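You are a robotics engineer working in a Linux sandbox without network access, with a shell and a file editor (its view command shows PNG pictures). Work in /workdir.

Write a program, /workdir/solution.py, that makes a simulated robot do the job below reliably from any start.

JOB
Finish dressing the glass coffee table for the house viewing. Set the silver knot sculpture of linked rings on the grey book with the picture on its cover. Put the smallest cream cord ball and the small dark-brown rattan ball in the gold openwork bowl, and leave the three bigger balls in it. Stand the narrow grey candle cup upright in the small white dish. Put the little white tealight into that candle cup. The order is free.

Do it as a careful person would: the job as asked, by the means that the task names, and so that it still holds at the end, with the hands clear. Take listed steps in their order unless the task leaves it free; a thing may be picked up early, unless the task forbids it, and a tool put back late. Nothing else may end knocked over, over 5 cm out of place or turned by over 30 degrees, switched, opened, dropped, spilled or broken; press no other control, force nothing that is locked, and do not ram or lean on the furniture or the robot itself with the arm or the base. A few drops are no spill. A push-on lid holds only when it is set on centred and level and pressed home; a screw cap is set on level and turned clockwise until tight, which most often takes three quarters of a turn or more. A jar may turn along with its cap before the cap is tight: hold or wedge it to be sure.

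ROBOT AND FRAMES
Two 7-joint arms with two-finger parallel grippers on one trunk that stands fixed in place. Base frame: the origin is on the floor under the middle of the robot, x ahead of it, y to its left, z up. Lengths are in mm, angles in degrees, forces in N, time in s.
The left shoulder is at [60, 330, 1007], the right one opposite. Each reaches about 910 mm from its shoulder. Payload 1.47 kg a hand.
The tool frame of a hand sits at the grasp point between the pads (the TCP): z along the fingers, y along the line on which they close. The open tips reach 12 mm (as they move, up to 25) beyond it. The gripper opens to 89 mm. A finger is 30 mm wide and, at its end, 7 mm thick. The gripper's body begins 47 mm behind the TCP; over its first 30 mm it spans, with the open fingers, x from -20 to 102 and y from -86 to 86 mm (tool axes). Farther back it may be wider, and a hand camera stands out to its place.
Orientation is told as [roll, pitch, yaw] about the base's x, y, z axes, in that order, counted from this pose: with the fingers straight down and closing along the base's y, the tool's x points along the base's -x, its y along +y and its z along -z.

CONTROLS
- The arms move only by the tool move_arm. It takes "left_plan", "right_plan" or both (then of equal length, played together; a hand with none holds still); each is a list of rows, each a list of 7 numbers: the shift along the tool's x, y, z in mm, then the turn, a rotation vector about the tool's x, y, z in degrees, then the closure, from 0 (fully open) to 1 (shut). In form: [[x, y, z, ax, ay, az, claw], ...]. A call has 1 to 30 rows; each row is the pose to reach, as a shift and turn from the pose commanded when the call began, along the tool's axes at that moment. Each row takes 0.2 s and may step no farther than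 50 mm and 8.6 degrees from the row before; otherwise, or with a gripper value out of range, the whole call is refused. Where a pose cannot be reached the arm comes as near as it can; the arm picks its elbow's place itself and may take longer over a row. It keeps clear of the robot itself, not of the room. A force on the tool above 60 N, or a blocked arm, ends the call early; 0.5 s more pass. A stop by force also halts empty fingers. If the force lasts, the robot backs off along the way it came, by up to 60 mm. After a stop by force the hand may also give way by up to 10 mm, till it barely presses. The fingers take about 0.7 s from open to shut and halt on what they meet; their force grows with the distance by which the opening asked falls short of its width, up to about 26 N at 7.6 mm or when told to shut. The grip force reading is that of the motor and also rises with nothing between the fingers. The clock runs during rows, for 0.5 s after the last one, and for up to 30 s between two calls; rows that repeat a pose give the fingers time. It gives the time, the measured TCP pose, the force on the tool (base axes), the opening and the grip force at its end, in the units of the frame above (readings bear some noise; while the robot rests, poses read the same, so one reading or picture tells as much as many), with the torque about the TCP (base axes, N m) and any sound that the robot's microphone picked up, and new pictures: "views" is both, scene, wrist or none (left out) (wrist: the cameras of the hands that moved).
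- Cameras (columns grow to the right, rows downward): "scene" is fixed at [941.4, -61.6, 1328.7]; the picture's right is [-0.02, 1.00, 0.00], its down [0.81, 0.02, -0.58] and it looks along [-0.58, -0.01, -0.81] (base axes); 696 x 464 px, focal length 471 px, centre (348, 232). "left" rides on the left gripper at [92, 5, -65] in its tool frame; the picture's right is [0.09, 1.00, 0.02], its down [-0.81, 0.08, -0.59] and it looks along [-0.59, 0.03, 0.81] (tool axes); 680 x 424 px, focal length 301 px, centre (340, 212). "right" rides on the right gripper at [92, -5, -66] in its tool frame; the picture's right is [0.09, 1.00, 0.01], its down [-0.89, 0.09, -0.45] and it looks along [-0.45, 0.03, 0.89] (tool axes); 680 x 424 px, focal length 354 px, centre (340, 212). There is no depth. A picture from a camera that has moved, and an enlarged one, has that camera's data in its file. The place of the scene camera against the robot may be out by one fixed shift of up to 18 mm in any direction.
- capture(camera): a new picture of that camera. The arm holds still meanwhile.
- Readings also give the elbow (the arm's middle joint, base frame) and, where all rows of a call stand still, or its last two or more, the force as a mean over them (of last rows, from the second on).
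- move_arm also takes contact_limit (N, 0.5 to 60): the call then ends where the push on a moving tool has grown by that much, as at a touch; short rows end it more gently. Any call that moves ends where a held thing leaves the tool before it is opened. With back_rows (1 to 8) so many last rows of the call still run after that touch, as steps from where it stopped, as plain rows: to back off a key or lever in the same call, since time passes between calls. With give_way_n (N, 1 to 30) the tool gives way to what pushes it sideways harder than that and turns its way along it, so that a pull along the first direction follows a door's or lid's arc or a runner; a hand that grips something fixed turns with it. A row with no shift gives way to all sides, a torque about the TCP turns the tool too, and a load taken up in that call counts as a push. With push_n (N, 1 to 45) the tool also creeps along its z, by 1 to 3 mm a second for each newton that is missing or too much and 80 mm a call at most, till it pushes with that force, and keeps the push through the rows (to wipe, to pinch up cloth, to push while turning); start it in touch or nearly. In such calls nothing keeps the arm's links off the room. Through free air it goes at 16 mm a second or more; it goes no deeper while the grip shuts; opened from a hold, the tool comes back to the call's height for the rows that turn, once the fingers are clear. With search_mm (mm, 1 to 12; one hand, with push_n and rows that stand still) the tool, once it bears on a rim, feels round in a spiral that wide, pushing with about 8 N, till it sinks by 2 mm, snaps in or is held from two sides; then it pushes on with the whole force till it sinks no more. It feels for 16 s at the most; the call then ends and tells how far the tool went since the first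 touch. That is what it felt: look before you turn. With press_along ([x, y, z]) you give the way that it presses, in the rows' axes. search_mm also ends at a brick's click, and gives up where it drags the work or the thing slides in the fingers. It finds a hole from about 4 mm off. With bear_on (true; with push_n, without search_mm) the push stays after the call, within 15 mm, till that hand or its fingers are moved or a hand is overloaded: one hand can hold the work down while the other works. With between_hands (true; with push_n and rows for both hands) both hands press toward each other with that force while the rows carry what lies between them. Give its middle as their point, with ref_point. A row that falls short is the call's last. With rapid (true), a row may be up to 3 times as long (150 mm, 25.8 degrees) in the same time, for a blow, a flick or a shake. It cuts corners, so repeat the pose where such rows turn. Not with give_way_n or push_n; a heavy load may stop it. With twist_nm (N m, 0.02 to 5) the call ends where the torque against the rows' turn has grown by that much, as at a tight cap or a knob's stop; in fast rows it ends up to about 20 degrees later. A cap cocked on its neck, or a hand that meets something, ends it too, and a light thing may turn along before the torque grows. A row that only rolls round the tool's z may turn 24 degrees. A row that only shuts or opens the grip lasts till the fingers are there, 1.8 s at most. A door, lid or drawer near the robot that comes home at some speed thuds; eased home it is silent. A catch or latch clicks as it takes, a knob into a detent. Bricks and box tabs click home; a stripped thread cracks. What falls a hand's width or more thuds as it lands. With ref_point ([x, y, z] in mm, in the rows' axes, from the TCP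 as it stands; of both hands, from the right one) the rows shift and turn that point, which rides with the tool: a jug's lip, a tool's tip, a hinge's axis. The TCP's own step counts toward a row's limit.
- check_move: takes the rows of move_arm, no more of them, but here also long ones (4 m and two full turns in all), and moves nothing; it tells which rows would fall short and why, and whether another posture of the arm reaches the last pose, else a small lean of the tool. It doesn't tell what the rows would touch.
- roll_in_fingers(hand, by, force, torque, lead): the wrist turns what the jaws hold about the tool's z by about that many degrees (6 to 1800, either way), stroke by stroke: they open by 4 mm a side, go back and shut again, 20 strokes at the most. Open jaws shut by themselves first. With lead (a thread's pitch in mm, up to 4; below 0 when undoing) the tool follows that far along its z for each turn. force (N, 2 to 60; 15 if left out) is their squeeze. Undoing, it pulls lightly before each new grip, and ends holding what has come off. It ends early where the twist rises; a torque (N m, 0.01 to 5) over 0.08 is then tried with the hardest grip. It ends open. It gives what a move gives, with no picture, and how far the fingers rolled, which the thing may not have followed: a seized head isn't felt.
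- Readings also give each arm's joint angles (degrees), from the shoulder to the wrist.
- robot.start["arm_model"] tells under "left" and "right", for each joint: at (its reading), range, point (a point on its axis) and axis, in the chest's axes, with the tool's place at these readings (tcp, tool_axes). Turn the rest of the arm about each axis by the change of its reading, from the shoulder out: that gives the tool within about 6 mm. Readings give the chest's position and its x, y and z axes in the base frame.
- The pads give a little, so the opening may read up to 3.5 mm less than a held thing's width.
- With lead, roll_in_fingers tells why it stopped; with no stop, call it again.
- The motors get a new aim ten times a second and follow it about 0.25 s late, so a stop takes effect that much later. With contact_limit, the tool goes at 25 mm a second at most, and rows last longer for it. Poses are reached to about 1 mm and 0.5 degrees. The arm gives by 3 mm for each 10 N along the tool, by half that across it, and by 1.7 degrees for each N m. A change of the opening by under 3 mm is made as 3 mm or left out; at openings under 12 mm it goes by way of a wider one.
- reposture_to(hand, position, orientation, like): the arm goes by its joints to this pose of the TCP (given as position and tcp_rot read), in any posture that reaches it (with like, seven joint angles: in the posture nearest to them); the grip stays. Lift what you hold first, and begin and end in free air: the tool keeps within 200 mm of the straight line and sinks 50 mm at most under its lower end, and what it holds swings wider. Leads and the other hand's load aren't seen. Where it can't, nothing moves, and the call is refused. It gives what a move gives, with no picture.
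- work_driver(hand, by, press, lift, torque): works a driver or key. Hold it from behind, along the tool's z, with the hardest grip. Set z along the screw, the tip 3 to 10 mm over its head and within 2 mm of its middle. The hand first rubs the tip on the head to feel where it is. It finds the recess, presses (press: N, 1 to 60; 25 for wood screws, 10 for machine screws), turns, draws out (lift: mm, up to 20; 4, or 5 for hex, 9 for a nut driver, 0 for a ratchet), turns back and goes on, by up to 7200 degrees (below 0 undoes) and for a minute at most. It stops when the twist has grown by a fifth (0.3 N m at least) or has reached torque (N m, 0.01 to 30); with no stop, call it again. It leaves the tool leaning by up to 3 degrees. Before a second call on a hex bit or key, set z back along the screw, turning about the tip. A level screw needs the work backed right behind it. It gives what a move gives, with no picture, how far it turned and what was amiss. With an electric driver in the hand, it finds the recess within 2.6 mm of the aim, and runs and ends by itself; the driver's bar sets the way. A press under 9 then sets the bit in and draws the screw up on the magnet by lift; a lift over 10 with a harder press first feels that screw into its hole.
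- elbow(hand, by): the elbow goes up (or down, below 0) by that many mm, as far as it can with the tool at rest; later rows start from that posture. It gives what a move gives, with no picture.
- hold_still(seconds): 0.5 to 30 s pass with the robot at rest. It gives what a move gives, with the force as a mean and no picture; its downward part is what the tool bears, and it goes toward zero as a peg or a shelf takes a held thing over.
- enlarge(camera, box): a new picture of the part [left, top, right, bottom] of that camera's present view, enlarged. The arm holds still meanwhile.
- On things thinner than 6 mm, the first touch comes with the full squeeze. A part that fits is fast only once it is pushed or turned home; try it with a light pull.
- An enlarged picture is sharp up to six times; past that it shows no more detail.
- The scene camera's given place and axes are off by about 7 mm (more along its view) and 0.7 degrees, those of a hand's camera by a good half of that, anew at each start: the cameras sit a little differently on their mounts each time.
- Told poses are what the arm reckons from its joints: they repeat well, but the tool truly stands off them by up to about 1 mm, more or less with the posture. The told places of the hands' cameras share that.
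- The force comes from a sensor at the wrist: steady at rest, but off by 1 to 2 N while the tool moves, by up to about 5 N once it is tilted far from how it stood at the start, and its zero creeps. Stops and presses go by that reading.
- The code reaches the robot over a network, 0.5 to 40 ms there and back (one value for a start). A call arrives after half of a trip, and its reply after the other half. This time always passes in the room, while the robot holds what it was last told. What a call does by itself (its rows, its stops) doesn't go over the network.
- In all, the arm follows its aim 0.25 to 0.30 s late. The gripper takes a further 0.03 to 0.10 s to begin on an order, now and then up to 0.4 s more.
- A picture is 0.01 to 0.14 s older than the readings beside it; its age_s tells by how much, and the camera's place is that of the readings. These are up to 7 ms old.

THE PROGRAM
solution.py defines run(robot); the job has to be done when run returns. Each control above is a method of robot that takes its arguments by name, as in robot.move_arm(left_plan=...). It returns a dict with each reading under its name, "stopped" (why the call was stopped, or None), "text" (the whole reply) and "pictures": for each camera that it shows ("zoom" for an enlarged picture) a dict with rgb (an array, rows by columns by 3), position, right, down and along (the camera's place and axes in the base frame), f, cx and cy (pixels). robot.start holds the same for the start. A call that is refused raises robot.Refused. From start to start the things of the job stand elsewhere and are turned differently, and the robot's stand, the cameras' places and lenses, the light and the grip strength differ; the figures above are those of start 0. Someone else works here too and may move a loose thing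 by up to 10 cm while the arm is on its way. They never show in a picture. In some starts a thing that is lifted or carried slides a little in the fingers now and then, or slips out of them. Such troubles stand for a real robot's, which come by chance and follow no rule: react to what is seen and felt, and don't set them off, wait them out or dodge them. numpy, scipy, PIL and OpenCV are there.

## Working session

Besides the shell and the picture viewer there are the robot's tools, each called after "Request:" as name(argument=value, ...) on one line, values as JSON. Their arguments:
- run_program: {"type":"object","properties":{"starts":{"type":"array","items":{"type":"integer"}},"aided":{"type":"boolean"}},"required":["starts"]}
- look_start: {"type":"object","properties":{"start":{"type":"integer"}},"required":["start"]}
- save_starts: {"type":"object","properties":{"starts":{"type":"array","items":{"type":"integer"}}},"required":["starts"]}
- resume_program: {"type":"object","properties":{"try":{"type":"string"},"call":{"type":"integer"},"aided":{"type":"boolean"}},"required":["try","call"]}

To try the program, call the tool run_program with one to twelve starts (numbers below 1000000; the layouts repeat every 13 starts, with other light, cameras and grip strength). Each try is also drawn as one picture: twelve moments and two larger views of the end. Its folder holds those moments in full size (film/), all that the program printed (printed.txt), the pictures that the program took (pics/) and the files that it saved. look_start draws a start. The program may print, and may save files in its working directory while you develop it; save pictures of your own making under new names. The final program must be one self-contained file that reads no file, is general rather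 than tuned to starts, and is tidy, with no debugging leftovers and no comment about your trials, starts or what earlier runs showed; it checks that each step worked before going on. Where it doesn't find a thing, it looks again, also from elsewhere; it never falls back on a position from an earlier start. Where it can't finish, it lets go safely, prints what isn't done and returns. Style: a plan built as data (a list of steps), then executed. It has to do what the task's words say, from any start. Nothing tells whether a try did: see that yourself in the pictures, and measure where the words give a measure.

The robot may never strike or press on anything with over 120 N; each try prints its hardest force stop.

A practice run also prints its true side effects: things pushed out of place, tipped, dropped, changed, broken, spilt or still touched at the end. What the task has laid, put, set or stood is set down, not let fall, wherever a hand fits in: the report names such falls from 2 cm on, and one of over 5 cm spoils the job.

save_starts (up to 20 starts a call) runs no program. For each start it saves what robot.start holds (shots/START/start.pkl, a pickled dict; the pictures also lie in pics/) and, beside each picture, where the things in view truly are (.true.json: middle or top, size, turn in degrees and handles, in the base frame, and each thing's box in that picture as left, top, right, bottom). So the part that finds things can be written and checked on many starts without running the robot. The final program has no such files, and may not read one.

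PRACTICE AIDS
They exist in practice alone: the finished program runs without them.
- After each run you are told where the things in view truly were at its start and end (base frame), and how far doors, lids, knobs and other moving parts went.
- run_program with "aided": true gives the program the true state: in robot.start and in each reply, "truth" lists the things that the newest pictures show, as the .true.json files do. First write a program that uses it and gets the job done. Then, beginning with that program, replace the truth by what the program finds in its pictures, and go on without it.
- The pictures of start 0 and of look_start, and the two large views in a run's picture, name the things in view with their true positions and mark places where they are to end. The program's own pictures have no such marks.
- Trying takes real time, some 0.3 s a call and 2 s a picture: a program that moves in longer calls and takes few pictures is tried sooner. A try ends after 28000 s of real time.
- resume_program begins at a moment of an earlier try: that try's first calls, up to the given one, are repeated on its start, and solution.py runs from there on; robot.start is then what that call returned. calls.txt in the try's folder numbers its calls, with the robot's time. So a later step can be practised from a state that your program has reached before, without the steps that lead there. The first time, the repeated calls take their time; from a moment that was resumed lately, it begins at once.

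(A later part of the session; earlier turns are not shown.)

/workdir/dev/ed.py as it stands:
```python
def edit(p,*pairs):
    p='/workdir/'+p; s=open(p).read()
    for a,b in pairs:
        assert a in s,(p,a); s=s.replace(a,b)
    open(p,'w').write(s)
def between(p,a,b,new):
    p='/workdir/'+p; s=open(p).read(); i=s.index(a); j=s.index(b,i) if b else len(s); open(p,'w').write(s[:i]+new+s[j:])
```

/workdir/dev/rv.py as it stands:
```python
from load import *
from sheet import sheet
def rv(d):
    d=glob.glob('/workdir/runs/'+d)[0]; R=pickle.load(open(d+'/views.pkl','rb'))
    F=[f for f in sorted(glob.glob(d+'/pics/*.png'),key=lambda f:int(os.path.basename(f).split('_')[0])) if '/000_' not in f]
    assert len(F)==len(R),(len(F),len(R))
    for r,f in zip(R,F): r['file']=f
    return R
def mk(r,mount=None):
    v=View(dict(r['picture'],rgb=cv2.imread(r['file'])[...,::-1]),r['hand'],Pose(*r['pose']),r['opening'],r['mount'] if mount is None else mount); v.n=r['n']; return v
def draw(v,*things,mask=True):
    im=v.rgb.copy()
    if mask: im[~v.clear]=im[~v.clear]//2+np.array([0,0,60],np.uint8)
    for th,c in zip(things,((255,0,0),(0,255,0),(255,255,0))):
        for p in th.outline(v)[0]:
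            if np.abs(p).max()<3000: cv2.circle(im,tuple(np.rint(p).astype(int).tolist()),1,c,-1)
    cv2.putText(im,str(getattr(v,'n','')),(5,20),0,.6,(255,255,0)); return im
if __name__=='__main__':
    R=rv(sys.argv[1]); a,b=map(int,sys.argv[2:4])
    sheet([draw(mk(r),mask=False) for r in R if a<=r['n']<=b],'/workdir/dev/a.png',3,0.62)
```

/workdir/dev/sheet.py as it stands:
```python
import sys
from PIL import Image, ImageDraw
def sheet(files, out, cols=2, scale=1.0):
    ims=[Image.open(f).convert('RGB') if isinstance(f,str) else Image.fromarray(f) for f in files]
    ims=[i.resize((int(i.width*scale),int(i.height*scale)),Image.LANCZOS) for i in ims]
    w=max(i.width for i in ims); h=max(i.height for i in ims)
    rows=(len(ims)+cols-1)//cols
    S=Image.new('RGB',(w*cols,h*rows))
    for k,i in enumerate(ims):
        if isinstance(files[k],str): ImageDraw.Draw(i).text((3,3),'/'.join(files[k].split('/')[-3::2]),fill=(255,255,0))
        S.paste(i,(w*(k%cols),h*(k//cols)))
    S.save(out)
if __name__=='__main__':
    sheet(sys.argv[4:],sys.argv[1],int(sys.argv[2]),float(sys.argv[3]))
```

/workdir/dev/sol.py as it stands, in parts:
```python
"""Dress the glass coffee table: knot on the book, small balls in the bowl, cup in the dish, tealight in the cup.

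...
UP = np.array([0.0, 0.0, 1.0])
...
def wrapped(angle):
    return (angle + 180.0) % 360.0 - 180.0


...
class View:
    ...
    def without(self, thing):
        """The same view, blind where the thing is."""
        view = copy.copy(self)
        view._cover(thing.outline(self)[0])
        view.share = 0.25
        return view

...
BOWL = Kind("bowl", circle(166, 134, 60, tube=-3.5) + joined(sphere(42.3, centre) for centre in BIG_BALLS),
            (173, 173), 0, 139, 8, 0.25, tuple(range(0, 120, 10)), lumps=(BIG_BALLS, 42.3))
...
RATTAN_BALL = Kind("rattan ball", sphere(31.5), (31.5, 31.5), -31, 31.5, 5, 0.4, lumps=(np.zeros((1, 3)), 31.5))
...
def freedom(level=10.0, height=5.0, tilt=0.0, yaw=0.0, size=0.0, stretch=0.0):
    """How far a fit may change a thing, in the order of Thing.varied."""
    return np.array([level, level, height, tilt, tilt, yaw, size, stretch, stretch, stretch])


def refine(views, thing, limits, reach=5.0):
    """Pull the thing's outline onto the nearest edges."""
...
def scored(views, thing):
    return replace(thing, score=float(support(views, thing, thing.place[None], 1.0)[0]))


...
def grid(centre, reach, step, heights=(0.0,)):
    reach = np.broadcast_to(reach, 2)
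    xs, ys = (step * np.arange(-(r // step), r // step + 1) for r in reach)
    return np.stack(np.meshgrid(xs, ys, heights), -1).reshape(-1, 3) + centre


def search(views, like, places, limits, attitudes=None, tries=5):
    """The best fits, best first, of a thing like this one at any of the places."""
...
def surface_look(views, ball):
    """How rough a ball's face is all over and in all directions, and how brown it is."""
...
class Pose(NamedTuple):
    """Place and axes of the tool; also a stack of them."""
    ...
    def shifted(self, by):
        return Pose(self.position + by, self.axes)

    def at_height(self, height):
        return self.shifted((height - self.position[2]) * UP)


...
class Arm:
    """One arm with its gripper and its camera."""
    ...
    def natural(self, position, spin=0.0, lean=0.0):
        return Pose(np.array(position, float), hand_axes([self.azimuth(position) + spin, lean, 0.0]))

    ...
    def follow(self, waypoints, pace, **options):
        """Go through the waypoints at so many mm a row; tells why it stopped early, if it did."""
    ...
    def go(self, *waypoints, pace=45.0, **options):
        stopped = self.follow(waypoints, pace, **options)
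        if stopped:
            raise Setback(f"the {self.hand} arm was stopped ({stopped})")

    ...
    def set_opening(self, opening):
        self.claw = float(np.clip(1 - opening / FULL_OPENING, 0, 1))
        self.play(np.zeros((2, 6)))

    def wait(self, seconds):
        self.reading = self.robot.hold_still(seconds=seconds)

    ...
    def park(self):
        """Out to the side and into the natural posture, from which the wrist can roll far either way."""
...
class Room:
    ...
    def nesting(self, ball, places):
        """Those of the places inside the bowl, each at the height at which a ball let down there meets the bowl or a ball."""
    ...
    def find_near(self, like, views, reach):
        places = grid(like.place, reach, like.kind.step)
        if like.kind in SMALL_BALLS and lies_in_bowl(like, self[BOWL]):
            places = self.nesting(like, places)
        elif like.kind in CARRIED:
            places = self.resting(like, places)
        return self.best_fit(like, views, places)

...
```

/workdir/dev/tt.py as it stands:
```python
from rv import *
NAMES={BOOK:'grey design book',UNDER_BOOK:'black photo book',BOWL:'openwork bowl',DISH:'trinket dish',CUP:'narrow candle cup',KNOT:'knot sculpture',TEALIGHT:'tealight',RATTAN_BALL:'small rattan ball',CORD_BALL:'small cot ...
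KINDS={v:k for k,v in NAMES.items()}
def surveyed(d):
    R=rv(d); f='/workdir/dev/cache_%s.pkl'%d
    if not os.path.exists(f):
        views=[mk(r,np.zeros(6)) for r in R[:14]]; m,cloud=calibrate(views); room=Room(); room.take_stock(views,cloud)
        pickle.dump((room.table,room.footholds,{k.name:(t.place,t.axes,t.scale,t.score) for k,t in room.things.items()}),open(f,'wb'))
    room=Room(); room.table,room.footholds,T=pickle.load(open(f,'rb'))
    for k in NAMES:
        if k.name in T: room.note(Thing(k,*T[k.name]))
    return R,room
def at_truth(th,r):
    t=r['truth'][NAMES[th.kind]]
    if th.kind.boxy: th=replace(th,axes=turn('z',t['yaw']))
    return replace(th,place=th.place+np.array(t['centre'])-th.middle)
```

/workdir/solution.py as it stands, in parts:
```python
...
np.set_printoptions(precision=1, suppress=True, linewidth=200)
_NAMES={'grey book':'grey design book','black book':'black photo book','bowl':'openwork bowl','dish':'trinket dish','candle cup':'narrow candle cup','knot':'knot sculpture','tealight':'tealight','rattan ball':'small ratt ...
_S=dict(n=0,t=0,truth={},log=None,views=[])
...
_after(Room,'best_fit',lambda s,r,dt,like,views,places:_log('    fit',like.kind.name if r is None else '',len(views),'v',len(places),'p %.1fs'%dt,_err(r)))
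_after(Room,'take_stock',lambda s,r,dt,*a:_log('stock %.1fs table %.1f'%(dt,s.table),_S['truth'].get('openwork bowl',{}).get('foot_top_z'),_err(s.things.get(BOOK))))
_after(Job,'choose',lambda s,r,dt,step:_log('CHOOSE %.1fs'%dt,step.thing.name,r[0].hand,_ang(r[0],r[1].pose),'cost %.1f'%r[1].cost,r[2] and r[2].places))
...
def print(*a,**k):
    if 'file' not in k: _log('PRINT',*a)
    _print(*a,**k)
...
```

View /workdir/dev/a.png

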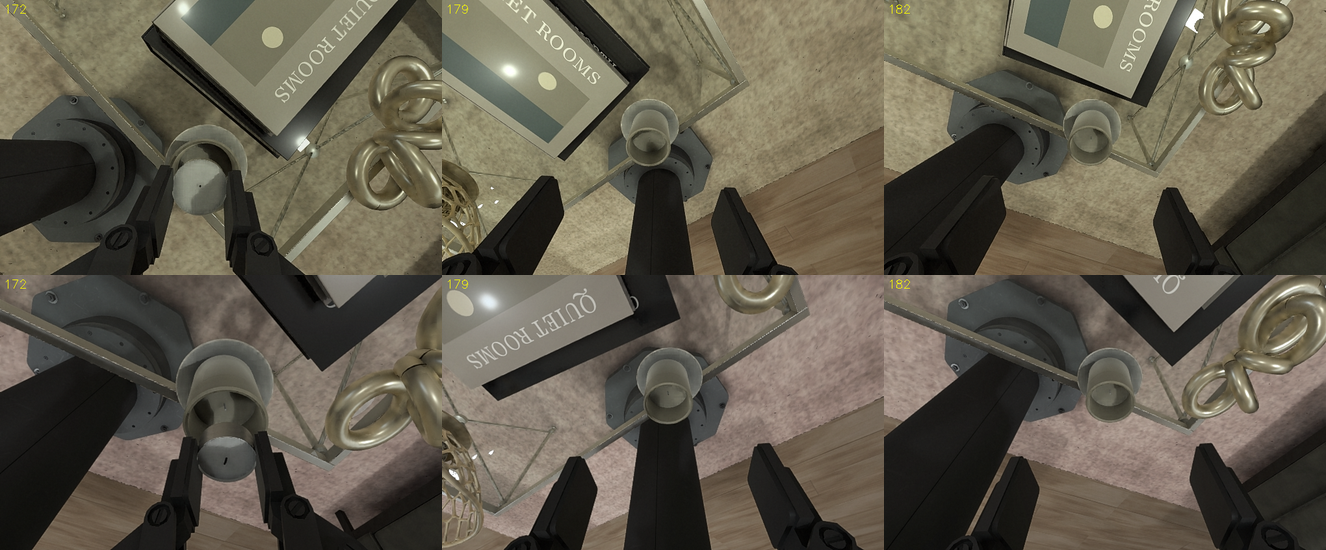

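```bash
cd /workdir && cat > dev/e11.py <<'E'

import json
def run(robot):
    a=Arm(robot,'right'); a.park()
    def truth(): return {t['name']:t for t in a.reading['truth']}
    a.go(a.natural([560,-80,650],0,15)); a.reading=dict(a.reading,truth=robot.capture(camera='right')['truth']); T=truth(); book=T['grey design book']; B=np.array([*book['centre'][:2],book['foot_top_z'][1]])
    out=open('drops.txt','w'); rng=np.random.default_rng(0); first=True
    for lean,up,mode in [(15,6,'full')]+VAR*28:
        t=T['tealight']
        if t['tilt']>5 and t['tilt']<175: print('on side'); break
        base=np.array([*t['centre'][:2],t['foot_top_z'][0]]); axes=a.natural(base,rng.uniform(-20,20)*(not first),lean).axes
        g=Pose(base+up*UP-24.3*axes[:,2]+axes[:,0]*(rng.uniform(-1,1)+12*(mode=='edge')),axes)
        a.claw=0.3; a.go(g.shifted(25*UP),g,pace=20); a.set_opening(0)
        r=g.shifted(B-base+(76 if not first else 3)*UP); a.follow([g.at_height(r.position[2]+5+20*first),r.shifted((5+20*first)*UP),r],25); 
        if first: robot.capture(camera='right'); first=False
        a.wait(0.5); t0=truth()['tealight']; w=a.opening
        if mode=='relax' or mode=='edge': a.set_opening(w-2); a.set_opening(89)
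        elif mode=='roll': a.reading=robot.roll_in_fingers(hand='right',by=6,force=2); a.set_opening(89)
        elif mode=='slow': a.set_opening(w+1.2); a.set_opening(89)
        else: a.set_opening(89)
        T=truth(); t=T['tealight']; d=np.subtract(t['centre'],t0['centre'])@axes
        print(json.dumps([lean,up,mode,d.round(1).tolist(),t0['tilt'],t['tilt'],wrapped(t['yaw']-t0['yaw']),w]),file=out,flush=True)
VAR=[(0,6,'full'),(0,6,'relax'),(0,12.8,'relax'),(0,1.5,'relax'),(0,6,'roll'),(0,1.5,'slow'),(0,12.8,'slow'),(0,6,'edge')]
E
cat dev/sol.py dev/e11.py > solution.py; cat > dev/drops.py <<'E'
import sys,glob,json,numpy as np,collections
D=collections.defaultdict(list)
for f in sorted(glob.glob(f'/workdir/runs/{sys.argv[1]}*/drops.txt')):
    for l in open(f).read().split('\n')[1:-1]:
        x=json.loads(l); D[tuple(x[:3])].append(x[3]+x[4:]+[int(f.split('start')[1].split('/')[0])])
for k,v in D.items():
    v=np.array(v,float); ok=v[:,2]>15; v=v[ok]; r=np.hypot(v[:,0],v[:,1]); big=r>9
    if len(v): print(k,'n',len(v),'lost',(~ok).sum(),'<2.5: %.2f >9: %.2f >18: %.2f'%((r<2.5).mean(),big.mean(),(r>18).mean()),'alongY %.2f'%(np.abs(v[big,1])>np.abs(v[big,0])).mean(),'flips',(np.abs(v[:,4]-v[:,3])>20).sum(),'mean',v[:,:2].mean(0).round(1),'by start',[int(big[v[:,-1]==s].sum()) for s in np.unique(v[:,-1])])
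E
```

```text
(no output)
```

Request:
run_program(starts=[56,59,61], aided=true)

```text
start 56: the program ran to its end; ended at 1941 s after 1325 calls; force stops 0; side effects: none; picture: runs/019_start56/film.png
truly, at the start (base frame, mm): knot sculpture middle [478.0, -313.0, 442.0], turned -2.0 degrees; grey design book middle [475.0, -87.0, 447.0], turned -83.0 degrees; small cotton cord ball middle [664.0, 42.0, 428.0], turned -92.0 degrees; small rattan ball middle [300.0, 24.0, 428.0], turned 9.0 degrees; narrow candle cup middle [664.0, -253.0, 440.0], turned 80.0 degrees; trinket dish top [271.0, -167.0, 405.0], turned -92.0 degrees; tealight middle [674.0, -146.0, 406.0], turned 18.0 degrees; votive top [664.0, -253.0, 402.0], turned 80.0 degrees; medium twine ball middle [493.0, 225.0, 470.0], turned -119.0 degrees; openwork bowl middle [460.0, 260.0, 466.0], turned -116.0 degrees; medium cotton cord ball middle [476.0, 306.0, 472.0], turned -121.0 degrees; medium cotton cord ball middle [414.0, 249.0, 471.0], turned -114.0 degrees; grey design book cover middle [477.0, -87.0, 457.0], turned to -0.0 degrees (shut 0.0, open 175.0); black photo book cover middle [489.0, -98.0, 435.0], turned to -0.0 degrees (shut 0.0, open 175.0)
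truly, at the end (base frame, mm): knot sculpture middle [478.0, -313.0, 442.0], turned -2.0 degrees; grey design book middle [475.0, -87.0, 447.0], turned -83.0 degrees; small cotton cord ball middle [664.0, 42.0, 428.0], turned -92.0 degrees; small rattan ball middle [300.0, 24.0, 428.0], turned 9.0 degrees; narrow candle cup middle [661.0, -263.0, 440.0], turned 80.0 degrees; trinket dish top [271.0, -167.0, 405.0], turned -92.0 degrees; tealight middle [484.0, -93.0, 467.0], turned 104.0 degrees; votive top [661.0, -263.0, 402.0], turned 80.0 degrees; grey design book cover middle [477.0, -87.0, 457.0], turned to -0.0 degrees (shut 0.0, open 175.0); black photo book cover middle [489.0, -98.0, 435.0], turned to -0.0 degrees (shut 0.0, open 175.0); black photo book middle [491.0, -98.0, 417.0], turned 91.0 degrees; glass coffee table middle [463.0, 67.0, 204.0], turned -92.0 degrees; trinket dish middle [271.0, -167.0, 409.0], turned -92.0 degrees; medium twine ball middle [493.0, 225.0, 470.0], turned -119.0 degrees; medium cotton cord ball middle [414.0, 249.0, 471.0], turned -114.0 degrees; openwork bowl middle [460.0, 260.0, 466.0], turned -116.0 degrees
truly, parts that move: grey design book cover turns from 0 (shut) to 175 (open) degrees: -0 at the start, -0 to -0 on the way, -0 at the end; black photo book cover turns from 0 (shut) to 175 (open) degrees: -0 at the start, -0 to -0 on the way, -0 at the end

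start 59: the program ran to its end; ended at 1967 s after 1325 calls; force stops 1, the hardest at 60 N; side effects: none; picture: runs/019_start59/film.png
truly, at the start (base frame, mm): knot sculpture middle [465.0, -263.0, 423.0], turned -7.0 degrees; grey design book middle [475.0, -64.0, 428.0], turned -93.0 degrees; small cotton cord ball middle [684.0, 63.0, 409.0], turned -97.0 degrees; small rattan ball middle [307.0, 160.0, 408.0], turned -96.0 degrees; narrow candle cup middle [634.0, -280.0, 420.0], turned -97.0 degrees; trinket dish top [274.0, -44.0, 386.0], turned 6.0 degrees; tealight middle [639.0, -58.0, 387.0], turned -72.0 degrees; votive top [634.0, -280.0, 383.0], turned -97.0 degrees; medium twine ball middle [455.0, 311.0, 449.0], turned 129.0 degrees; medium cotton cord ball middle [533.0, 296.0, 451.0], turned 127.0 degrees; grey design book cover middle [476.0, -64.0, 438.0], turned to -0.0 degrees (shut 0.0, open 175.0); openwork bowl middle [498.0, 327.0, 445.0], turned 132.0 degrees; medium cotton cord ball middle [505.0, 373.0, 450.0], turned 134.0 degrees; black photo book cover middle [480.0, -40.0, 416.0], turned to -0.0 degrees (shut 0.0, open 175.0); black photo book middle [481.0, -40.0, 398.0], turned 93.0 degrees; glass coffee table middle [483.0, 109.0, 189.0], turned -97.0 degrees
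truly, at the end (base frame, mm): knot sculpture middle [465.0, -263.0, 423.0], turned -7.0 degrees; grey design book middle [475.0, -64.0, 428.0], turned -93.0 degrees; small cotton cord ball middle [684.0, 63.0, 409.0], turned -97.0 degrees; small rattan ball middle [307.0, 160.0, 408.0], turned -96.0 degrees; narrow candle cup middle [634.0, -280.0, 420.0], turned -97.0 degrees; trinket dish top [274.0, -44.0, 386.0], turned 6.0 degrees; tealight middle [474.0, -64.0, 447.0], turned 122.0 degrees; votive top [634.0, -280.0, 383.0], turned -97.0 degrees; grey design book cover middle [476.0, -64.0, 438.0], turned to -0.0 degrees (shut 0.0, open 175.0); black photo book cover middle [480.0, -40.0, 416.0], turned to -0.0 degrees (shut 0.0, open 175.0); black photo book middle [481.0, -40.0, 398.0], turned 93.0 degrees; glass coffee table middle [483.0, 109.0, 189.0], turned -97.0 degrees; trinket dish middle [274.0, -44.0, 390.0], turned 6.0 degrees; medium twine ball middle [455.0, 311.0, 449.0], turned 129.0 degrees; medium cotton cord ball middle [533.0, 296.0, 451.0], turned 127.0 degrees; openwork bowl middle [498.0, 327.0, 445.0], turned 132.0 degrees
truly, parts that move: grey design book cover turns from 0 (shut) to 175 (open) degrees: -0 at the start, -0 to -0 on the way, -0 at the end; black photo book cover turns from 0 (shut) to 175 (open) degrees: -0 at the start, -0 to -0 on the way, -0 at the end

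start 61: the program ran to its end; ended at 448 s after 291 calls; force stops 0; side effects: none; picture: runs/019_start61/film.png
truly, at the start (base frame, mm): knot sculpture middle [394.0, -315.0, 435.0], turned 6.0 degrees; grey design book middle [486.0, -77.0, 440.0], turned 81.0 degrees; small cotton cord ball middle [664.0, 46.0, 422.0], turned -48.0 degrees; small rattan ball middle [252.0, -2.0, 421.0], turned 57.0 degrees; narrow candle cup middle [668.0, -296.0, 433.0], turned -147.0 degrees; trinket dish top [265.0, -167.0, 399.0], turned -85.0 degrees; tealight middle [665.0, -154.0, 399.0], turned 105.0 degrees; votive top [668.0, -296.0, 395.0], turned -147.0 degrees; medium cotton cord ball middle [450.0, 298.0, 464.0], turned 77.0 degrees; medium cotton cord ball middle [398.0, 230.0, 466.0], turned 69.0 degrees; openwork bowl middle [406.0, 278.0, 460.0], turned 75.0 degrees; grey design book cover middle [484.0, -76.0, 450.0], turned to -0.0 degrees (shut 0.0, open 175.0); trinket dish middle [265.0, -167.0, 402.0], turned -85.0 degrees; black photo book cover middle [473.0, -93.0, 427.0], turned to -0.0 degrees (shut 0.0, open 175.0); medium twine ball middle [368.0, 307.0, 464.0], turned 71.0 degrees; black photo book middle [475.0, -94.0, 410.0], turned 81.0 degrees
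truly, at the end (base frame, mm): knot sculpture middle [394.0, -315.0, 435.0], turned 6.0 degrees; grey design book middle [486.0, -77.0, 440.0], turned 81.0 degrees; small cotton cord ball middle [664.0, 46.0, 422.0], turned -48.0 degrees; small rattan ball middle [252.0, -2.0, 421.0], turned 57.0 degrees; narrow candle cup middle [668.0, -296.0, 433.0], turned -147.0 degrees; trinket dish top [265.0, -167.0, 399.0], turned -85.0 degrees; tealight middle [480.0, -50.0, 469.0], turned 10.0 degrees; votive top [668.0, -296.0, 395.0], turned -147.0 degrees; grey design book cover middle [484.0, -76.0, 450.0], turned to -0.0 degrees (shut 0.0, open 175.0); black photo book cover middle [473.0, -93.0, 427.0], turned to -0.0 degrees (shut 0.0, open 175.0); black photo book middle [475.0, -94.0, 410.0], turned 81.0 degrees; glass coffee table middle [436.0, 74.0, 201.0], turned -84.0 degrees; trinket dish middle [265.0, -167.0, 402.0], turned -85.0 degrees; medium cotton cord ball middle [398.0, 230.0, 466.0], turned 69.0 degrees; medium cotton cord ball middle [450.0, 298.0, 464.0], turned 77.0 degrees; openwork bowl middle [406.0, 278.0, 460.0], turned 75.0 degrees
truly, parts that move: grey design book cover turns from 0 (shut) to 175 (open) degrees: -0 at the start, -0 to -0 on the way, -0 at the end; black photo book cover turns from 0 (shut) to 175 (open) degrees: -0 at the start, -0 to -0 on the way, -0 at the end
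on side
```

```bash
cd /workdir; python dev/drops.py 019 2>/dev/null
```

```text
(0, 6, 'full') n 62 lost 0 <2.5: 0.66 >9: 0.16 >18: 0.15 alongY 0.90 flips 0 mean [-0.5  1.3] by start [7, 2, 1]
(0, 6, 'relax') n 62 lost 0 <2.5: 0.81 >9: 0.13 >18: 0.08 alongY 1.00 flips 0 mean [ 0.2 -0.4] by start [4, 4, 0]
(0, 12.8, 'relax') n 40 lost 22 <2.5: 0.53 >9: 0.20 >18: 0.10 alongY 1.00 flips 0 mean [-0.2  0.4] by start [5, 2, 1]
(0, 1.5, 'relax') n 62 lost 0 <2.5: 0.76 >9: 0.11 >18: 0.08 alongY 1.00 flips 0 mean [0.5 0.7] by start [5, 2, 0]
(0, 6, 'roll') n 62 lost 0 <2.5: 0.77 >9: 0.06 >18: 0.02 alongY 0.75 flips 0 mean [ 0.7 -0.2] by start [2, 2, 0]
(0, 1.5, 'slow') n 62 lost 0 <2.5: 0.71 >9: 0.18 >18: 0.10 alongY 0.82 flips 0 mean [0.2 0.7] by start [7, 3, 1]
(0, 12.8, 'slow') n 36 lost 26 <2.5: 0.81 >9: 0.03 >18: 0.00 alongY 1.00 flips 0 mean [-0.3  0.3] by start [1, 0, 0]
(0, 6, 'edge') n 62 lost 0 <2.5: 0.77 >9: 0.13 >18: 0.05 alongY 0.62 flips 1 mean [0.4 0.1] by start [4, 3, 1]
```

```bash
cd /workdir/dev; python - <<'E'
from ed import *
edit('dev/e11.py',
("        elif mode=='slow': a.set_opening(w+1.2); a.set_opening(89)\n","        elif mode[0]=='d': a.set_opening(w+float(mode[1:])); w=a.reading['right_finger_force']+100*(truth()['tealight']['centre'][2]<t0['centre'][2]-20); a.set_opening(89)\n"),
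("VAR=[(0,6,'full'),(0,6,'relax'),(0,12.8,'relax'),(0,1.5,'relax'),(0,6,'roll'),(0,1.5,'slow'),(0,12.8,'slow'),(0,6,'edge')]",
 "VAR=[(0,6,'roll'),(0,9.5,'roll'),(0,2,'roll'),(0,6,'d-0.3'),(0,6,'d0.1'),(0,6,'d0.5'),(0,9.5,'d0.5'),(0,10.5,'d1.2')]"))
edit('dev/drops.py',("'mean',v[:,:2].mean(0).round(1)","'fell %.2f'%(v[:,6]>99).mean(),'F',np.percentile(v[:,6]%100,[10,50,90]).round(1)"))
E
cd ..; cat dev/sol.py dev/e11.py > solution.py
```

```text
(no output)
```

Request:
run_program(starts=[56,59,61], aided=true)

```text
start 56: the program ran to its end; ended at 1494 s after 903 calls; force stops 0; side effects: none; picture: runs/020_start56/film.png
truly, at the start (base frame, mm): knot sculpture middle [478.0, -313.0, 442.0], turned -2.0 degrees; grey design book middle [475.0, -87.0, 447.0], turned -83.0 degrees; small cotton cord ball middle [664.0, 42.0, 428.0], turned -92.0 degrees; small rattan ball middle [300.0, 24.0, 428.0], turned 9.0 degrees; narrow candle cup middle [664.0, -253.0, 440.0], turned 80.0 degrees; trinket dish top [271.0, -167.0, 405.0], turned -92.0 degrees; tealight middle [674.0, -146.0, 406.0], turned 18.0 degrees; votive top [664.0, -253.0, 402.0], turned 80.0 degrees; medium twine ball middle [493.0, 225.0, 470.0], turned -119.0 degrees; openwork bowl middle [460.0, 260.0, 466.0], turned -116.0 degrees; medium cotton cord ball middle [476.0, 306.0, 472.0], turned -121.0 degrees; medium cotton cord ball middle [414.0, 249.0, 471.0], turned -114.0 degrees; grey design book cover middle [477.0, -87.0, 457.0], turned to -0.0 degrees (shut 0.0, open 175.0); black photo book cover middle [489.0, -98.0, 435.0], turned to -0.0 degrees (shut 0.0, open 175.0)
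truly, at the end (base frame, mm): knot sculpture middle [478.0, -313.0, 442.0], turned -2.0 degrees; grey design book middle [475.0, -87.0, 447.0], turned -83.0 degrees; small cotton cord ball middle [664.0, 42.0, 428.0], turned -92.0 degrees; small rattan ball middle [300.0, 24.0, 428.0], turned 9.0 degrees; narrow candle cup middle [661.0, -263.0, 440.0], turned 80.0 degrees; trinket dish top [271.0, -167.0, 405.0], turned -92.0 degrees; tealight middle [450.0, -74.0, 476.0], turned -116.0 degrees; votive top [661.0, -263.0, 402.0], turned 80.0 degrees; grey design book cover middle [477.0, -87.0, 457.0], turned to -0.0 degrees (shut 0.0, open 175.0); black photo book cover middle [489.0, -98.0, 435.0], turned to -0.0 degrees (shut 0.0, open 175.0); black photo book middle [491.0, -98.0, 417.0], turned 91.0 degrees; glass coffee table middle [463.0, 67.0, 204.0], turned -92.0 degrees; trinket dish middle [271.0, -167.0, 409.0], turned -92.0 degrees; medium twine ball middle [493.0, 225.0, 470.0], turned -119.0 degrees; medium cotton cord ball middle [414.0, 249.0, 471.0], turned -114.0 degrees; openwork bowl middle [460.0, 260.0, 466.0], turned -116.0 degrees
truly, parts that move: grey design book cover turns from 0 (shut) to 175 (open) degrees: -0 at the start, -0 to -0 on the way, -0 at the end; black photo book cover turns from 0 (shut) to 175 (open) degrees: -0 at the start, -0 to -0 on the way, -0 at the end
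on side

start 59: the program ran to its end; ended at 1142 s after 687 calls; force stops 0; side effects: none; picture: runs/020_start59/film.png
truly, at the start (base frame, mm): knot sculpture middle [465.0, -263.0, 423.0], turned -7.0 degrees; grey design book middle [475.0, -64.0, 428.0], turned -93.0 degrees; small cotton cord ball middle [684.0, 63.0, 409.0], turned -97.0 degrees; small rattan ball middle [307.0, 160.0, 408.0], turned -96.0 degrees; narrow candle cup middle [634.0, -280.0, 420.0], turned -97.0 degrees; trinket dish top [274.0, -44.0, 386.0], turned 6.0 degrees; tealight middle [639.0, -58.0, 387.0], turned -72.0 degrees; votive top [634.0, -280.0, 383.0], turned -97.0 degrees; medium twine ball middle [455.0, 311.0, 449.0], turned 129.0 degrees; medium cotton cord ball middle [533.0, 296.0, 451.0], turned 127.0 degrees; grey design book cover middle [476.0, -64.0, 438.0], turned to -0.0 degrees (shut 0.0, open 175.0); openwork bowl middle [498.0, 327.0, 445.0], turned 132.0 degrees; medium cotton cord ball middle [505.0, 373.0, 450.0], turned 134.0 degrees; black photo book cover middle [480.0, -40.0, 416.0], turned to -0.0 degrees (shut 0.0, open 175.0); black photo book middle [481.0, -40.0, 398.0], turned 93.0 degrees; glass coffee table middle [483.0, 109.0, 189.0], turned -97.0 degrees
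truly, at the end (base frame, mm): knot sculpture middle [465.0, -263.0, 423.0], turned -7.0 degrees; grey design book middle [475.0, -64.0, 428.0], turned -93.0 degrees; small cotton cord ball middle [684.0, 63.0, 409.0], turned -97.0 degrees; small rattan ball middle [307.0, 160.0, 408.0], turned -96.0 degrees; narrow candle cup middle [634.0, -280.0, 420.0], turned -97.0 degrees; trinket dish top [274.0, -44.0, 386.0], turned 6.0 degrees; tealight middle [485.0, -78.0, 456.0], turned 40.0 degrees; votive top [634.0, -280.0, 383.0], turned -97.0 degrees; grey design book cover middle [476.0, -64.0, 438.0], turned to -0.0 degrees (shut 0.0, open 175.0); black photo book cover middle [480.0, -40.0, 416.0], turned to -0.0 degrees (shut 0.0, open 175.0); black photo book middle [481.0, -40.0, 398.0], turned 93.0 degrees; trinket dish middle [274.0, -44.0, 390.0], turned 6.0 degrees; glass coffee table middle [483.0, 109.0, 189.0], turned -97.0 degrees; medium twine ball middle [455.0, 311.0, 449.0], turned 129.0 degrees; medium cotton cord ball middle [533.0, 296.0, 451.0], turned 127.0 degrees; openwork bowl middle [498.0, 327.0, 445.0], turned 132.0 degrees
truly, parts that move: grey design book cover turns from 0 (shut) to 175 (open) degrees: -0 at the start, -0 to -0 on the way, -0 at the end; black photo book cover turns from 0 (shut) to 175 (open) degrees: -0 at the start, -0 to -0 on the way, -0 at the end
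on side

start 61: the program ran to its end; ended at 2153 s after 1293 calls; force stops 0; side effects: none; picture: runs/020_start61/film.png
truly, at the start (base frame, mm): knot sculpture middle [394.0, -315.0, 435.0], turned 6.0 degrees; grey design book middle [486.0, -77.0, 440.0], turned 81.0 degrees; small cotton cord ball middle [664.0, 46.0, 422.0], turned -48.0 degrees; small rattan ball middle [252.0, -2.0, 421.0], turned 57.0 degrees; narrow candle cup middle [668.0, -296.0, 433.0], turned -147.0 degrees; trinket dish top [265.0, -167.0, 399.0], turned -85.0 degrees; tealight middle [665.0, -154.0, 399.0], turned 105.0 degrees; votive top [668.0, -296.0, 395.0], turned -147.0 degrees; medium cotton cord ball middle [450.0, 298.0, 464.0], turned 77.0 degrees; medium cotton cord ball middle [398.0, 230.0, 466.0], turned 69.0 degrees; openwork bowl middle [406.0, 278.0, 460.0], turned 75.0 degrees; grey design book cover middle [484.0, -76.0, 450.0], turned to -0.0 degrees (shut 0.0, open 175.0); trinket dish middle [265.0, -167.0, 402.0], turned -85.0 degrees; black photo book cover middle [473.0, -93.0, 427.0], turned to -0.0 degrees (shut 0.0, open 175.0); medium twine ball middle [368.0, 307.0, 464.0], turned 71.0 degrees; black photo book middle [475.0, -94.0, 410.0], turned 81.0 degrees
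truly, at the end (base frame, mm): knot sculpture middle [394.0, -315.0, 435.0], turned 6.0 degrees; grey design book middle [486.0, -77.0, 440.0], turned 81.0 degrees; small cotton cord ball middle [664.0, 46.0, 422.0], turned -48.0 degrees; small rattan ball middle [252.0, -2.0, 421.0], turned 57.0 degrees; narrow candle cup middle [668.0, -296.0, 433.0], turned -147.0 degrees; trinket dish top [265.0, -167.0, 399.0], turned -85.0 degrees; tealight middle [474.0, -100.0, 469.0], turned 1.0 degrees; votive top [668.0, -296.0, 395.0], turned -147.0 degrees; grey design book cover middle [484.0, -76.0, 450.0], turned to -0.0 degrees (shut 0.0, open 175.0); black photo book cover middle [473.0, -93.0, 427.0], turned to -0.0 degrees (shut 0.0, open 175.0); black photo book middle [475.0, -94.0, 410.0], turned 81.0 degrees; glass coffee table middle [436.0, 74.0, 201.0], turned -84.0 degrees; trinket dish middle [265.0, -167.0, 402.0], turned -85.0 degrees; medium cotton cord ball middle [398.0, 230.0, 466.0], turned 69.0 degrees; medium cotton cord ball middle [450.0, 298.0, 464.0], turned 77.0 degrees; openwork bowl middle [406.0, 278.0, 460.0], turned 75.0 degrees
truly, parts that move: grey design book cover turns from 0 (shut) to 175 (open) degrees: -0 at the start, -0 to -0 on the way, -0 at the end; black photo book cover turns from 0 (shut) to 175 (open) degrees: -0 at the start, -0 to -0 on the way, -0 at the end
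on side
```

```bash
cd /workdir; python dev/drops.py 020 2>/dev/null
```

```text
(0, 6, 'roll') n 61 lost 0 <2.5: 0.74 >9: 0.16 >18: 0.07 alongY 0.90 flips 1 fell 0.00 F [32.8 33.8 34. ] by start [4, 3, 3]
(0, 9.5, 'roll') n 60 lost 0 <2.5: 0.70 >9: 0.20 >18: 0.15 alongY 1.00 flips 1 fell 0.00 F [32.8 33.8 34. ] by start [5, 3, 4]
(0, 2, 'roll') n 60 lost 0 <2.5: 0.70 >9: 0.10 >18: 0.07 alongY 1.00 flips 0 fell 0.00 F [32.8 33.8 34. ] by start [3, 1, 2]
(0, 6, 'd-0.3') n 60 lost 0 <2.5: 0.77 >9: 0.15 >18: 0.07 alongY 1.00 flips 1 fell 1.00 F [0.  0.1 0.1] by start [4, 2, 3]
(0, 6, 'd0.1') n 60 lost 0 <2.5: 0.82 >9: 0.10 >18: 0.05 alongY 1.00 flips 1 fell 1.00 F [0.  0.1 0.2] by start [3, 3, 0]
(0, 6, 'd0.5') n 59 lost 0 <2.5: 0.75 >9: 0.15 >18: 0.12 alongY 1.00 flips 1 fell 1.00 F [0.  0.1 0.1] by start [4, 2, 3]
(0, 9.5, 'd0.5') n 58 lost 0 <2.5: 0.71 >9: 0.16 >18: 0.05 alongY 1.00 flips 0 fell 1.00 F [0.  0.1 0.1] by start [5, 2, 2]
(0, 10.5, 'd1.2') n 58 lost 0 <2.5: 0.69 >9: 0.19 >18: 0.10 alongY 0.91 flips 0 fell 1.00 F [0.  0.1 0.1] by start [3, 3, 5]
```

```bash
cd /workdir/dev; python - <<'E'
from ed import *
edit('dev/e11.py',
("print('on side'); break","lean,up,mode=0,12,'side'"),
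("VAR*28","VAR*45"),
("VAR=[(0,6,'roll'),(0,9.5,'roll'),(0,2,'roll'),(0,6,'d-0.3'),(0,6,'d0.1'),(0,6,'d0.5'),(0,9.5,'d0.5'),(0,10.5,'d1.2')]",
 "VAR=[(10,6,'relax'),(20,7.6,'relax'),(30,10,'relax'),(0,6,'creep'),(0,2,'relax')]"),
("        else: a.set_opening(89)\n","""        elif mode=='creep':
            for dd in np.arange(-1.5,0.5,0.15):
                a.set_opening(w+dd)
                if a.reading['right_finger_force']<0.5: break
                a.set_opening(w-6)
            w=dd+10; a.set_opening(89)
        else: a.set_opening(89)
"""))
E
cd ..; cat dev/sol.py dev/e11.py > solution.py
```

```text
(no output)
```

Request:
run_program(starts=[56,61], aided=true)

```text
start 56: the program crashed; ended at 39 s after 16 calls; force stops 1, the hardest at 102 N; side effects: votive tipped; ball on the floor; tealight on the floor; book black was pushed out of place; book grey cover is still touched; picture: runs/021_start56/film.png
truly, at the start (base frame, mm): knot sculpture middle [478.0, -313.0, 442.0], turned -2.0 degrees; grey design book middle [475.0, -87.0, 447.0], turned -83.0 degrees; small cotton cord ball middle [664.0, 42.0, 428.0], turned -92.0 degrees; small rattan ball middle [300.0, 24.0, 428.0], turned 9.0 degrees; narrow candle cup middle [664.0, -253.0, 440.0], turned 80.0 degrees; trinket dish top [271.0, -167.0, 405.0], turned -92.0 degrees; tealight middle [674.0, -146.0, 406.0], turned 18.0 degrees; votive top [664.0, -253.0, 402.0], turned 80.0 degrees; medium twine ball middle [493.0, 225.0, 470.0], turned -119.0 degrees; openwork bowl middle [460.0, 260.0, 466.0], turned -116.0 degrees; medium cotton cord ball middle [476.0, 306.0, 472.0], turned -121.0 degrees; medium cotton cord ball middle [414.0, 249.0, 471.0],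 turned -114.0 degrees; grey design book cover middle [477.0, -87.0, 457.0], turned to -0.0 degrees (shut 0.0, open 175.0); black photo book cover middle [489.0, -98.0, 435.0], turned to -0.0 degrees (shut 0.0, open 175.0)
truly, at the end (base frame, mm): knot sculpture middle [488.0, -317.0, 442.0], turned -3.0 degrees; grey design book middle [601.0, -110.0, 447.0], turned -82.0 degrees; small cotton cord ball middle [845.0, 32.0, 41.0], turned -103.0 degrees; narrow candle cup middle [1029.0, -277.0, 40.0], turned 88.0 degrees; trinket dish top [280.0, -169.0, 405.0], turned -92.0 degrees; tealight middle [723.0, -170.0, 17.0], turned 153.0 degrees; votive top [1067.0, -278.0, 40.0], turned 88.0 degrees; black photo book cover middle [614.0, -120.0, 435.0], turned to -0.0 degrees (shut 0.0, open 175.0); black photo book middle [616.0, -120.0, 417.0], turned 92.0 degrees; grey design book cover middle [603.0, -109.0, 457.0], turned to -0.0 degrees (shut 0.0, open 175.0); glass coffee table middle [470.0, 67.0, 204.0], turned -91.0 degrees; medium twine ball middle [497.0, 226.0, 470.0], turned -119.0 degrees; trinket dish middle [280.0, -169.0, 409.0], turned -92.0 degrees; openwork bowl middle [465.0, 260.0, 466.0], turned -115.0 degrees; medium cotton cord ball middle [480.0, 306.0, 472.0], turned -121.0 degrees; medium cotton cord ball middle [418.0, 249.0, 471.0], turned -113.0 degrees
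truly, parts that move: grey design book cover turns from 0 (shut) to 175 (open) degrees: -0 at the start, -0 to -0 on the way, -0 at the end; black photo book cover turns from 0 (shut) to 175 (open) degrees: -0 at the start, -0 to -0 on the way, -0 at the end
Traceback (most recent call last):
  File "solution.py", line 1246, in run
    a.claw=0.3; a.go(g.shifted(25*UP),g,pace=20); a.set_opening(0)
                ~~~~^^^^^^^^^^^^^^^^^^^^^^^^^^^^
  File "solution.py", line 663, in go
    raise Setback(f"the {self.hand} arm was stopped ({stopped})")
<run_path>.Setback: the right arm was stopped (stopped in row 4 (right hand): the force on the tool passed its limit at 102 N (the readings are from after the stop); the commanded pose is now the measured one)

start 61: the program ran to its end; ended at 2043 s after 1392 calls; force stops 0; side effects: none; picture: runs/021_start61/film.png
truly, at the start (base frame, mm): knot sculpture middle [394.0, -315.0, 435.0], turned 6.0 degrees; grey design book middle [486.0, -77.0, 440.0], turned 81.0 degrees; small cotton cord ball middle [664.0, 46.0, 422.0], turned -48.0 degrees; small rattan ball middle [252.0, -2.0, 421.0], turned 57.0 degrees; narrow candle cup middle [668.0, -296.0, 433.0], turned -147.0 degrees; trinket dish top [265.0, -167.0, 399.0], turned -85.0 degrees; tealight middle [665.0, -154.0, 399.0], turned 105.0 degrees; votive top [668.0, -296.0, 395.0], turned -147.0 degrees; medium cotton cord ball middle [450.0, 298.0, 464.0], turned 77.0 degrees; medium cotton cord ball middle [398.0, 230.0, 466.0], turned 69.0 degrees; openwork bowl middle [406.0, 278.0, 460.0], turned 75.0 degrees; grey design book cover middle [484.0, -76.0, 450.0], turned to -0.0 degrees (shut 0.0, open 175.0); trinket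 dish middle [265.0, -167.0, 402.0], turned -85.0 degrees; black photo book cover middle [473.0, -93.0, 427.0], turned to -0.0 degrees (shut 0.0, open 175.0); medium twine ball middle [368.0, 307.0, 464.0], turned 71.0 degrees; black photo book middle [475.0, -94.0, 410.0], turned 81.0 degrees
truly, at the end (base frame, mm): knot sculpture middle [394.0, -315.0, 435.0], turned 6.0 degrees; grey design book middle [486.0, -77.0, 440.0], turned 81.0 degrees; small cotton cord ball middle [664.0, 46.0, 422.0], turned -48.0 degrees; small rattan ball middle [252.0, -2.0, 421.0], turned 57.0 degrees; narrow candle cup middle [668.0, -296.0, 433.0], turned -147.0 degrees; trinket dish top [265.0, -167.0, 399.0], turned -85.0 degrees; tealight middle [486.0, -77.0, 459.0], turned -22.0 degrees; votive top [668.0, -296.0, 395.0], turned -147.0 degrees; grey design book cover middle [484.0, -76.0, 450.0], turned to -0.0 degrees (shut 0.0, open 175.0); black photo book cover middle [473.0, -93.0, 427.0], turned to -0.0 degrees (shut 0.0, open 175.0); black photo book middle [475.0, -94.0, 410.0], turned 81.0 degrees; glass coffee table middle [436.0, 74.0, 201.0], turned -84.0 degrees; trinket dish middle [265.0, -167.0, 402.0], turned -85.0 degrees; medium cotton cord ball middle [398.0, 230.0, 466.0], turned 69.0 degrees; medium cotton cord ball middle [450.0, 298.0, 464.0], turned 77.0 degrees; openwork bowl middle [406.0, 278.0, 460.0], turned 75.0 degrees
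truly, parts that move: grey design book cover turns from 0 (shut) to 175 (open) degrees: -0 at the start, -0 to -0 on the way, -0 at the end; black photo book cover turns from 0 (shut) to 175 (open) degrees: -0 at the start, -0 to -0 on the way, -0 at the end
```

```bash
cd /workdir; python dev/drops.py 021 2>/dev/null
```

```text
(10, 6, 'relax') n 45 lost 1 <2.5: 0.00 >9: 1.00 >18: 0.27 alongY 0.18 flips 1 fell 0.00 F [33.7 34.  34. ] by start [45]
(20, 7.6, 'relax') n 44 lost 0 <2.5: 0.00 >9: 1.00 >18: 1.00 alongY 0.00 flips 0 fell 0.00 F [33.7 34.  34. ] by start [44]
(30, 10, 'relax') n 44 lost 0 <2.5: 0.00 >9: 1.00 >18: 1.00 alongY 0.02 flips 1 fell 0.00 F [33.7 34.  34. ] by start [44]
(0, 6, 'creep') n 44 lost 0 <2.5: 0.70 >9: 0.16 >18: 0.11 alongY 0.86 flips 1 fell 0.00 F [8.5 8.5 8.8] by start [7]
(0, 2, 'relax') n 45 lost 0 <2.5: 0.78 >9: 0.16 >18: 0.13 alongY 1.00 flips 0 fell 0.00 F [34. 34. 34.] by start [7]
(0, 12, 'side') n 3 lost 0 <2.5: 0.67 >9: 0.33 >18: 0.33 alongY 1.00 flips 1 fell 0.00 F [15.5 15.5 15.5] by start [1]
```

```bash
cd /workdir && cat runs/021_start56/drops.txt; tail -8 runs/021_start56/calls.txt | tr '\n' ';'; sed -i 's/v=np.array(v,float); ok/v=np.array(v,float); c,s=np.cos(np.radians(k[0])),np.sin(np.radians(k[0])); v[:,0],v[:,2]=c*v[:,0]+s*v[:,2],c*v[:,2]-s*v[:,0]; ok/' dev/drops.py; echo; python dev/drops.py 021 2>/dev/null; python dev/sheet.py dev/a.png 4 0.4 $(ls runs/021_start56/film/* | sed -n '4,11p')
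```

```text
[15, 6, "full", [0.0, 0.0, 0.0], 0, 0, 0.0, 0.0]
[10, 6, "relax", [0.0, 0.0, 0.0], 180, 180, 0.0, 0.0]
9 23.2 s move_arm;10 26.2 s move_arm;11 31.9 s move_arm;12 33.3 s move_arm;13 34.3 s hold_still;14 35.2 s move_arm;15 37.5 s move_arm;16 38.7 s move_arm;
(10, 6, 'relax') n 45 lost 1 <2.5: 0.40 >9: 0.33 >18: 0.16 alongY 0.87 flips 1 fell 0.00 F [33.7 34.  34. ] by start [15]
(20, 7.6, 'relax') n 44 lost 0 <2.5: 0.30 >9: 0.30 >18: 0.05 alongY 1.00 flips 0 fell 0.00 F [33.7 34.  34. ] by start [13]
(30, 10, 'relax') n 44 lost 0 <2.5: 0.39 >9: 0.27 >18: 0.11 alongY 0.92 flips 1 fell 0.00 F [33.7 34.  34. ] by start [12]
(0, 6, 'creep') n 44 lost 0 <2.5: 0.70 >9: 0.16 >18: 0.11 alongY 0.86 flips 1 fell 0.00 F [8.5 8.5 8.8] by start [7]
(0, 2, 'relax') n 45 lost 0 <2.5: 0.78 >9: 0.16 >18: 0.13 alongY 1.00 flips 0 fell 0.00 F [34. 34. 34.] by start [7]
(0, 12, 'side') n 3 lost 0 <2.5: 0.67 >9: 0.33 >18: 0.33 alongY 1.00 flips 1 fell 0.00 F [15.5 15.5 15.5] by start [1]
```

View /workdir/dev/a.png

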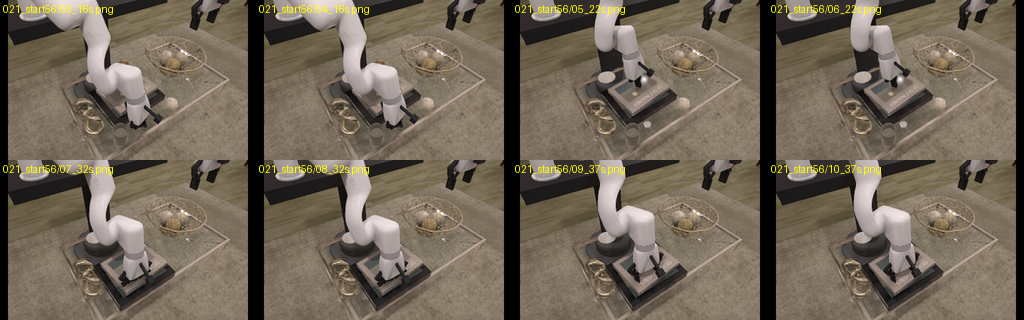

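```bash
cd /workdir; f(){ grep -E "^ *($2) " runs/018_start$1/log.txt | sed -E 's/ +/ /g; s/stopped in row.*\(\[/([/' | cut -c1-140; }; f 59 '6[0-9]|7[0-5]'; grep 'fit.*bowl' runs/018_start59/log.txt | head -1; echo; f 68 '6[5-9]|[7-9][0-9]|1[0-3][0-9]' | grep -E 'rattan|bowl|rest|stop'; echo; python - <<'E'
import glob,re,numpy as np
for d in sorted(glob.glob('/workdir/runs/018*')):
    o=[]
    for l in open(d+'/log.txt'):
        if 'CHOOSE' in l: o.append('|'+l.split()[4][:3])
        if ' rest ' in l: z=float(re.search(r'\[(.*?)\]',l)[1].split()[2])
        if 'stop:' in l: o.append('%+.0f'%(float(re.search(r'\(\[(.*?)\]',l)[1].split(',')[2])-z))
    print(d[-2:],*o)
E
```

```text
 63 115.2 fit 1 v 9 p 0.1s bowl [508.8 335.4 378.6] s0.33 k0.955 ERR [10.8 8.4 -0. ]
 63 115.2 fit 1 v 729 p 0.1s bowl [540.3 341.8 378.6] s0.45 k0.955 ERR [42.3 14.8 -0. ]
 63 115.2 UNCONFIRMED bowl shown 0.62
 73 127.8 fit 3 v 1369 p 0.5s bowl [497.3 326.1 380.7] s0.62 k0.955 ERR [-0.7 -0.9 2.1]
 45  64.3     fit  14 v 13175 p 4.0s bowl [500.3 329.5 378.6] s0.42 k0.955 ERR [ 2.3  2.5 -0. ]

 66 118.6 rest [372.5 331.3 489.4] 0.0
 68 122.1 stop: ([372.3, 331.1, 495.9], [0.4, -0.1, -0.3])
 69 123.3 stop: ([372.3, 331.1, 494.8], [0.0, -0.4, -0.9])
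 70 124.5 TRUTH moved small rattan ball [ 14. -2. -15.] -> [385.0, 329.0, 470.0] 29
 81 138.5 fit rattan ball 3 v 1239 p 0.2s None
 81 138.5 PRINT put the rattan ball in the bowl: the rattan ball did not stay where it was put
 94 156.1 fit rattan ball 3 v 1239 p 0.2s None
138 215.1 fit 14 v 9 p 0.7s bowl [466.7 334.2 389.3] s0.48 k0.986 ERR [0.7 0.2 2.8]
138 215.1 fit 14 v 49 p 0.2s rattan ball [384.4 328.7 471.1] s0.58 k0.973 ERR [-0.6 -0.3 1.3]

59 |rat -2 |cor +0 |can -0 |tea |kno +0
61 |rat -4 |cor -0 |can -1 |tea |kno +0
62 |rat +3 |cor +2 |can +0 |tea |kno +1
63 |rat -2 |cor -5 |can +0 |tea |kno +0
64 |rat -4 |cor +2 |can +35 +35 |can +14 +14 |can -2 |tea |kno +5
67 |rat -4 |cor -4 |can -1 |tea |kno +0
68 |rat +6 +5 |cor -5 |can |can +1 |tea |kno +1
71 |rat -4 |cor +1 |cor -2 |can -1 |tea |kno +0
73 |rat -3 |cor -2 |can +1 |tea |tea |kno +7
80 |rat -2 |cor -6 |can -1 |tea |kno +0
```

```bash
cd /workdir/dev && cat > t24.py <<'E'
from tt import *
ims=[]
R,room=surveyed('018_start59'); r=[r for r in R if r['n']==63][0]
v=mk(r).without(at_truth(room[RATTAN_BALL],r)); b=room[BOWL]
f=room.find_near(b,[v],110); print(b.yaw,scored([v],b).score,f.yaw,f.score,[(round(x.score,2),round(x.yaw),x.place) for x in search([v],b,grid(b.place,15,8),freedom(height=0,yaw=8))])
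ims.append(draw(v,b,f))
R,room=surveyed('018_start68'); rs=[r for r in R if 72<=r['n']<=81]; V=[mk(r) for r in rs]; t=at_truth(room[RATTAN_BALL],rs[-1])
print(t.place,room.nesting(t,t.place[None]),scored(V,t).score,scored(V,refine(V,t,freedom())).score,surface_look(V,t))
P=room.nesting(t,grid(t.place,150,5)); print([(round(x.score,2),x.place) for x in search(V,t,P,freedom())])
ims+=[draw(v,t,room[BOWL]) for v in V]
sheet(ims,'/workdir/dev/a.png',2,0.85)
E
python t24.py
```

```text
73.70045065347779 0.41033533269708805 19.108215447482088 0.44769356168549634 [(0.33, 61, array([508.8, 335.4, 378.6])), (0.31, 80, array([493.1, 322. , 378.6])), (0.13, 91, array([508.3, 337.4, 378.6])), (0.06, 51, array([491.9, 321. , 378.6])), (0.03, -1, array([500.2, 321.2, 378.6]))]
[385.  329.  469.8] [[385.  329.  476.2]] 0.6906154950459799 0.7024518648783366 [0.  0.6]
[(0.7, array([384.9, 329.1, 470.6])), (0.29, array([389.3, 334.1, 489.2])), (0.26, array([345.2, 344.7, 523.2])), (0.18, array([526.3, 439. , 517.2])), (0.16, array([390.9, 319. , 494.8]))]
```

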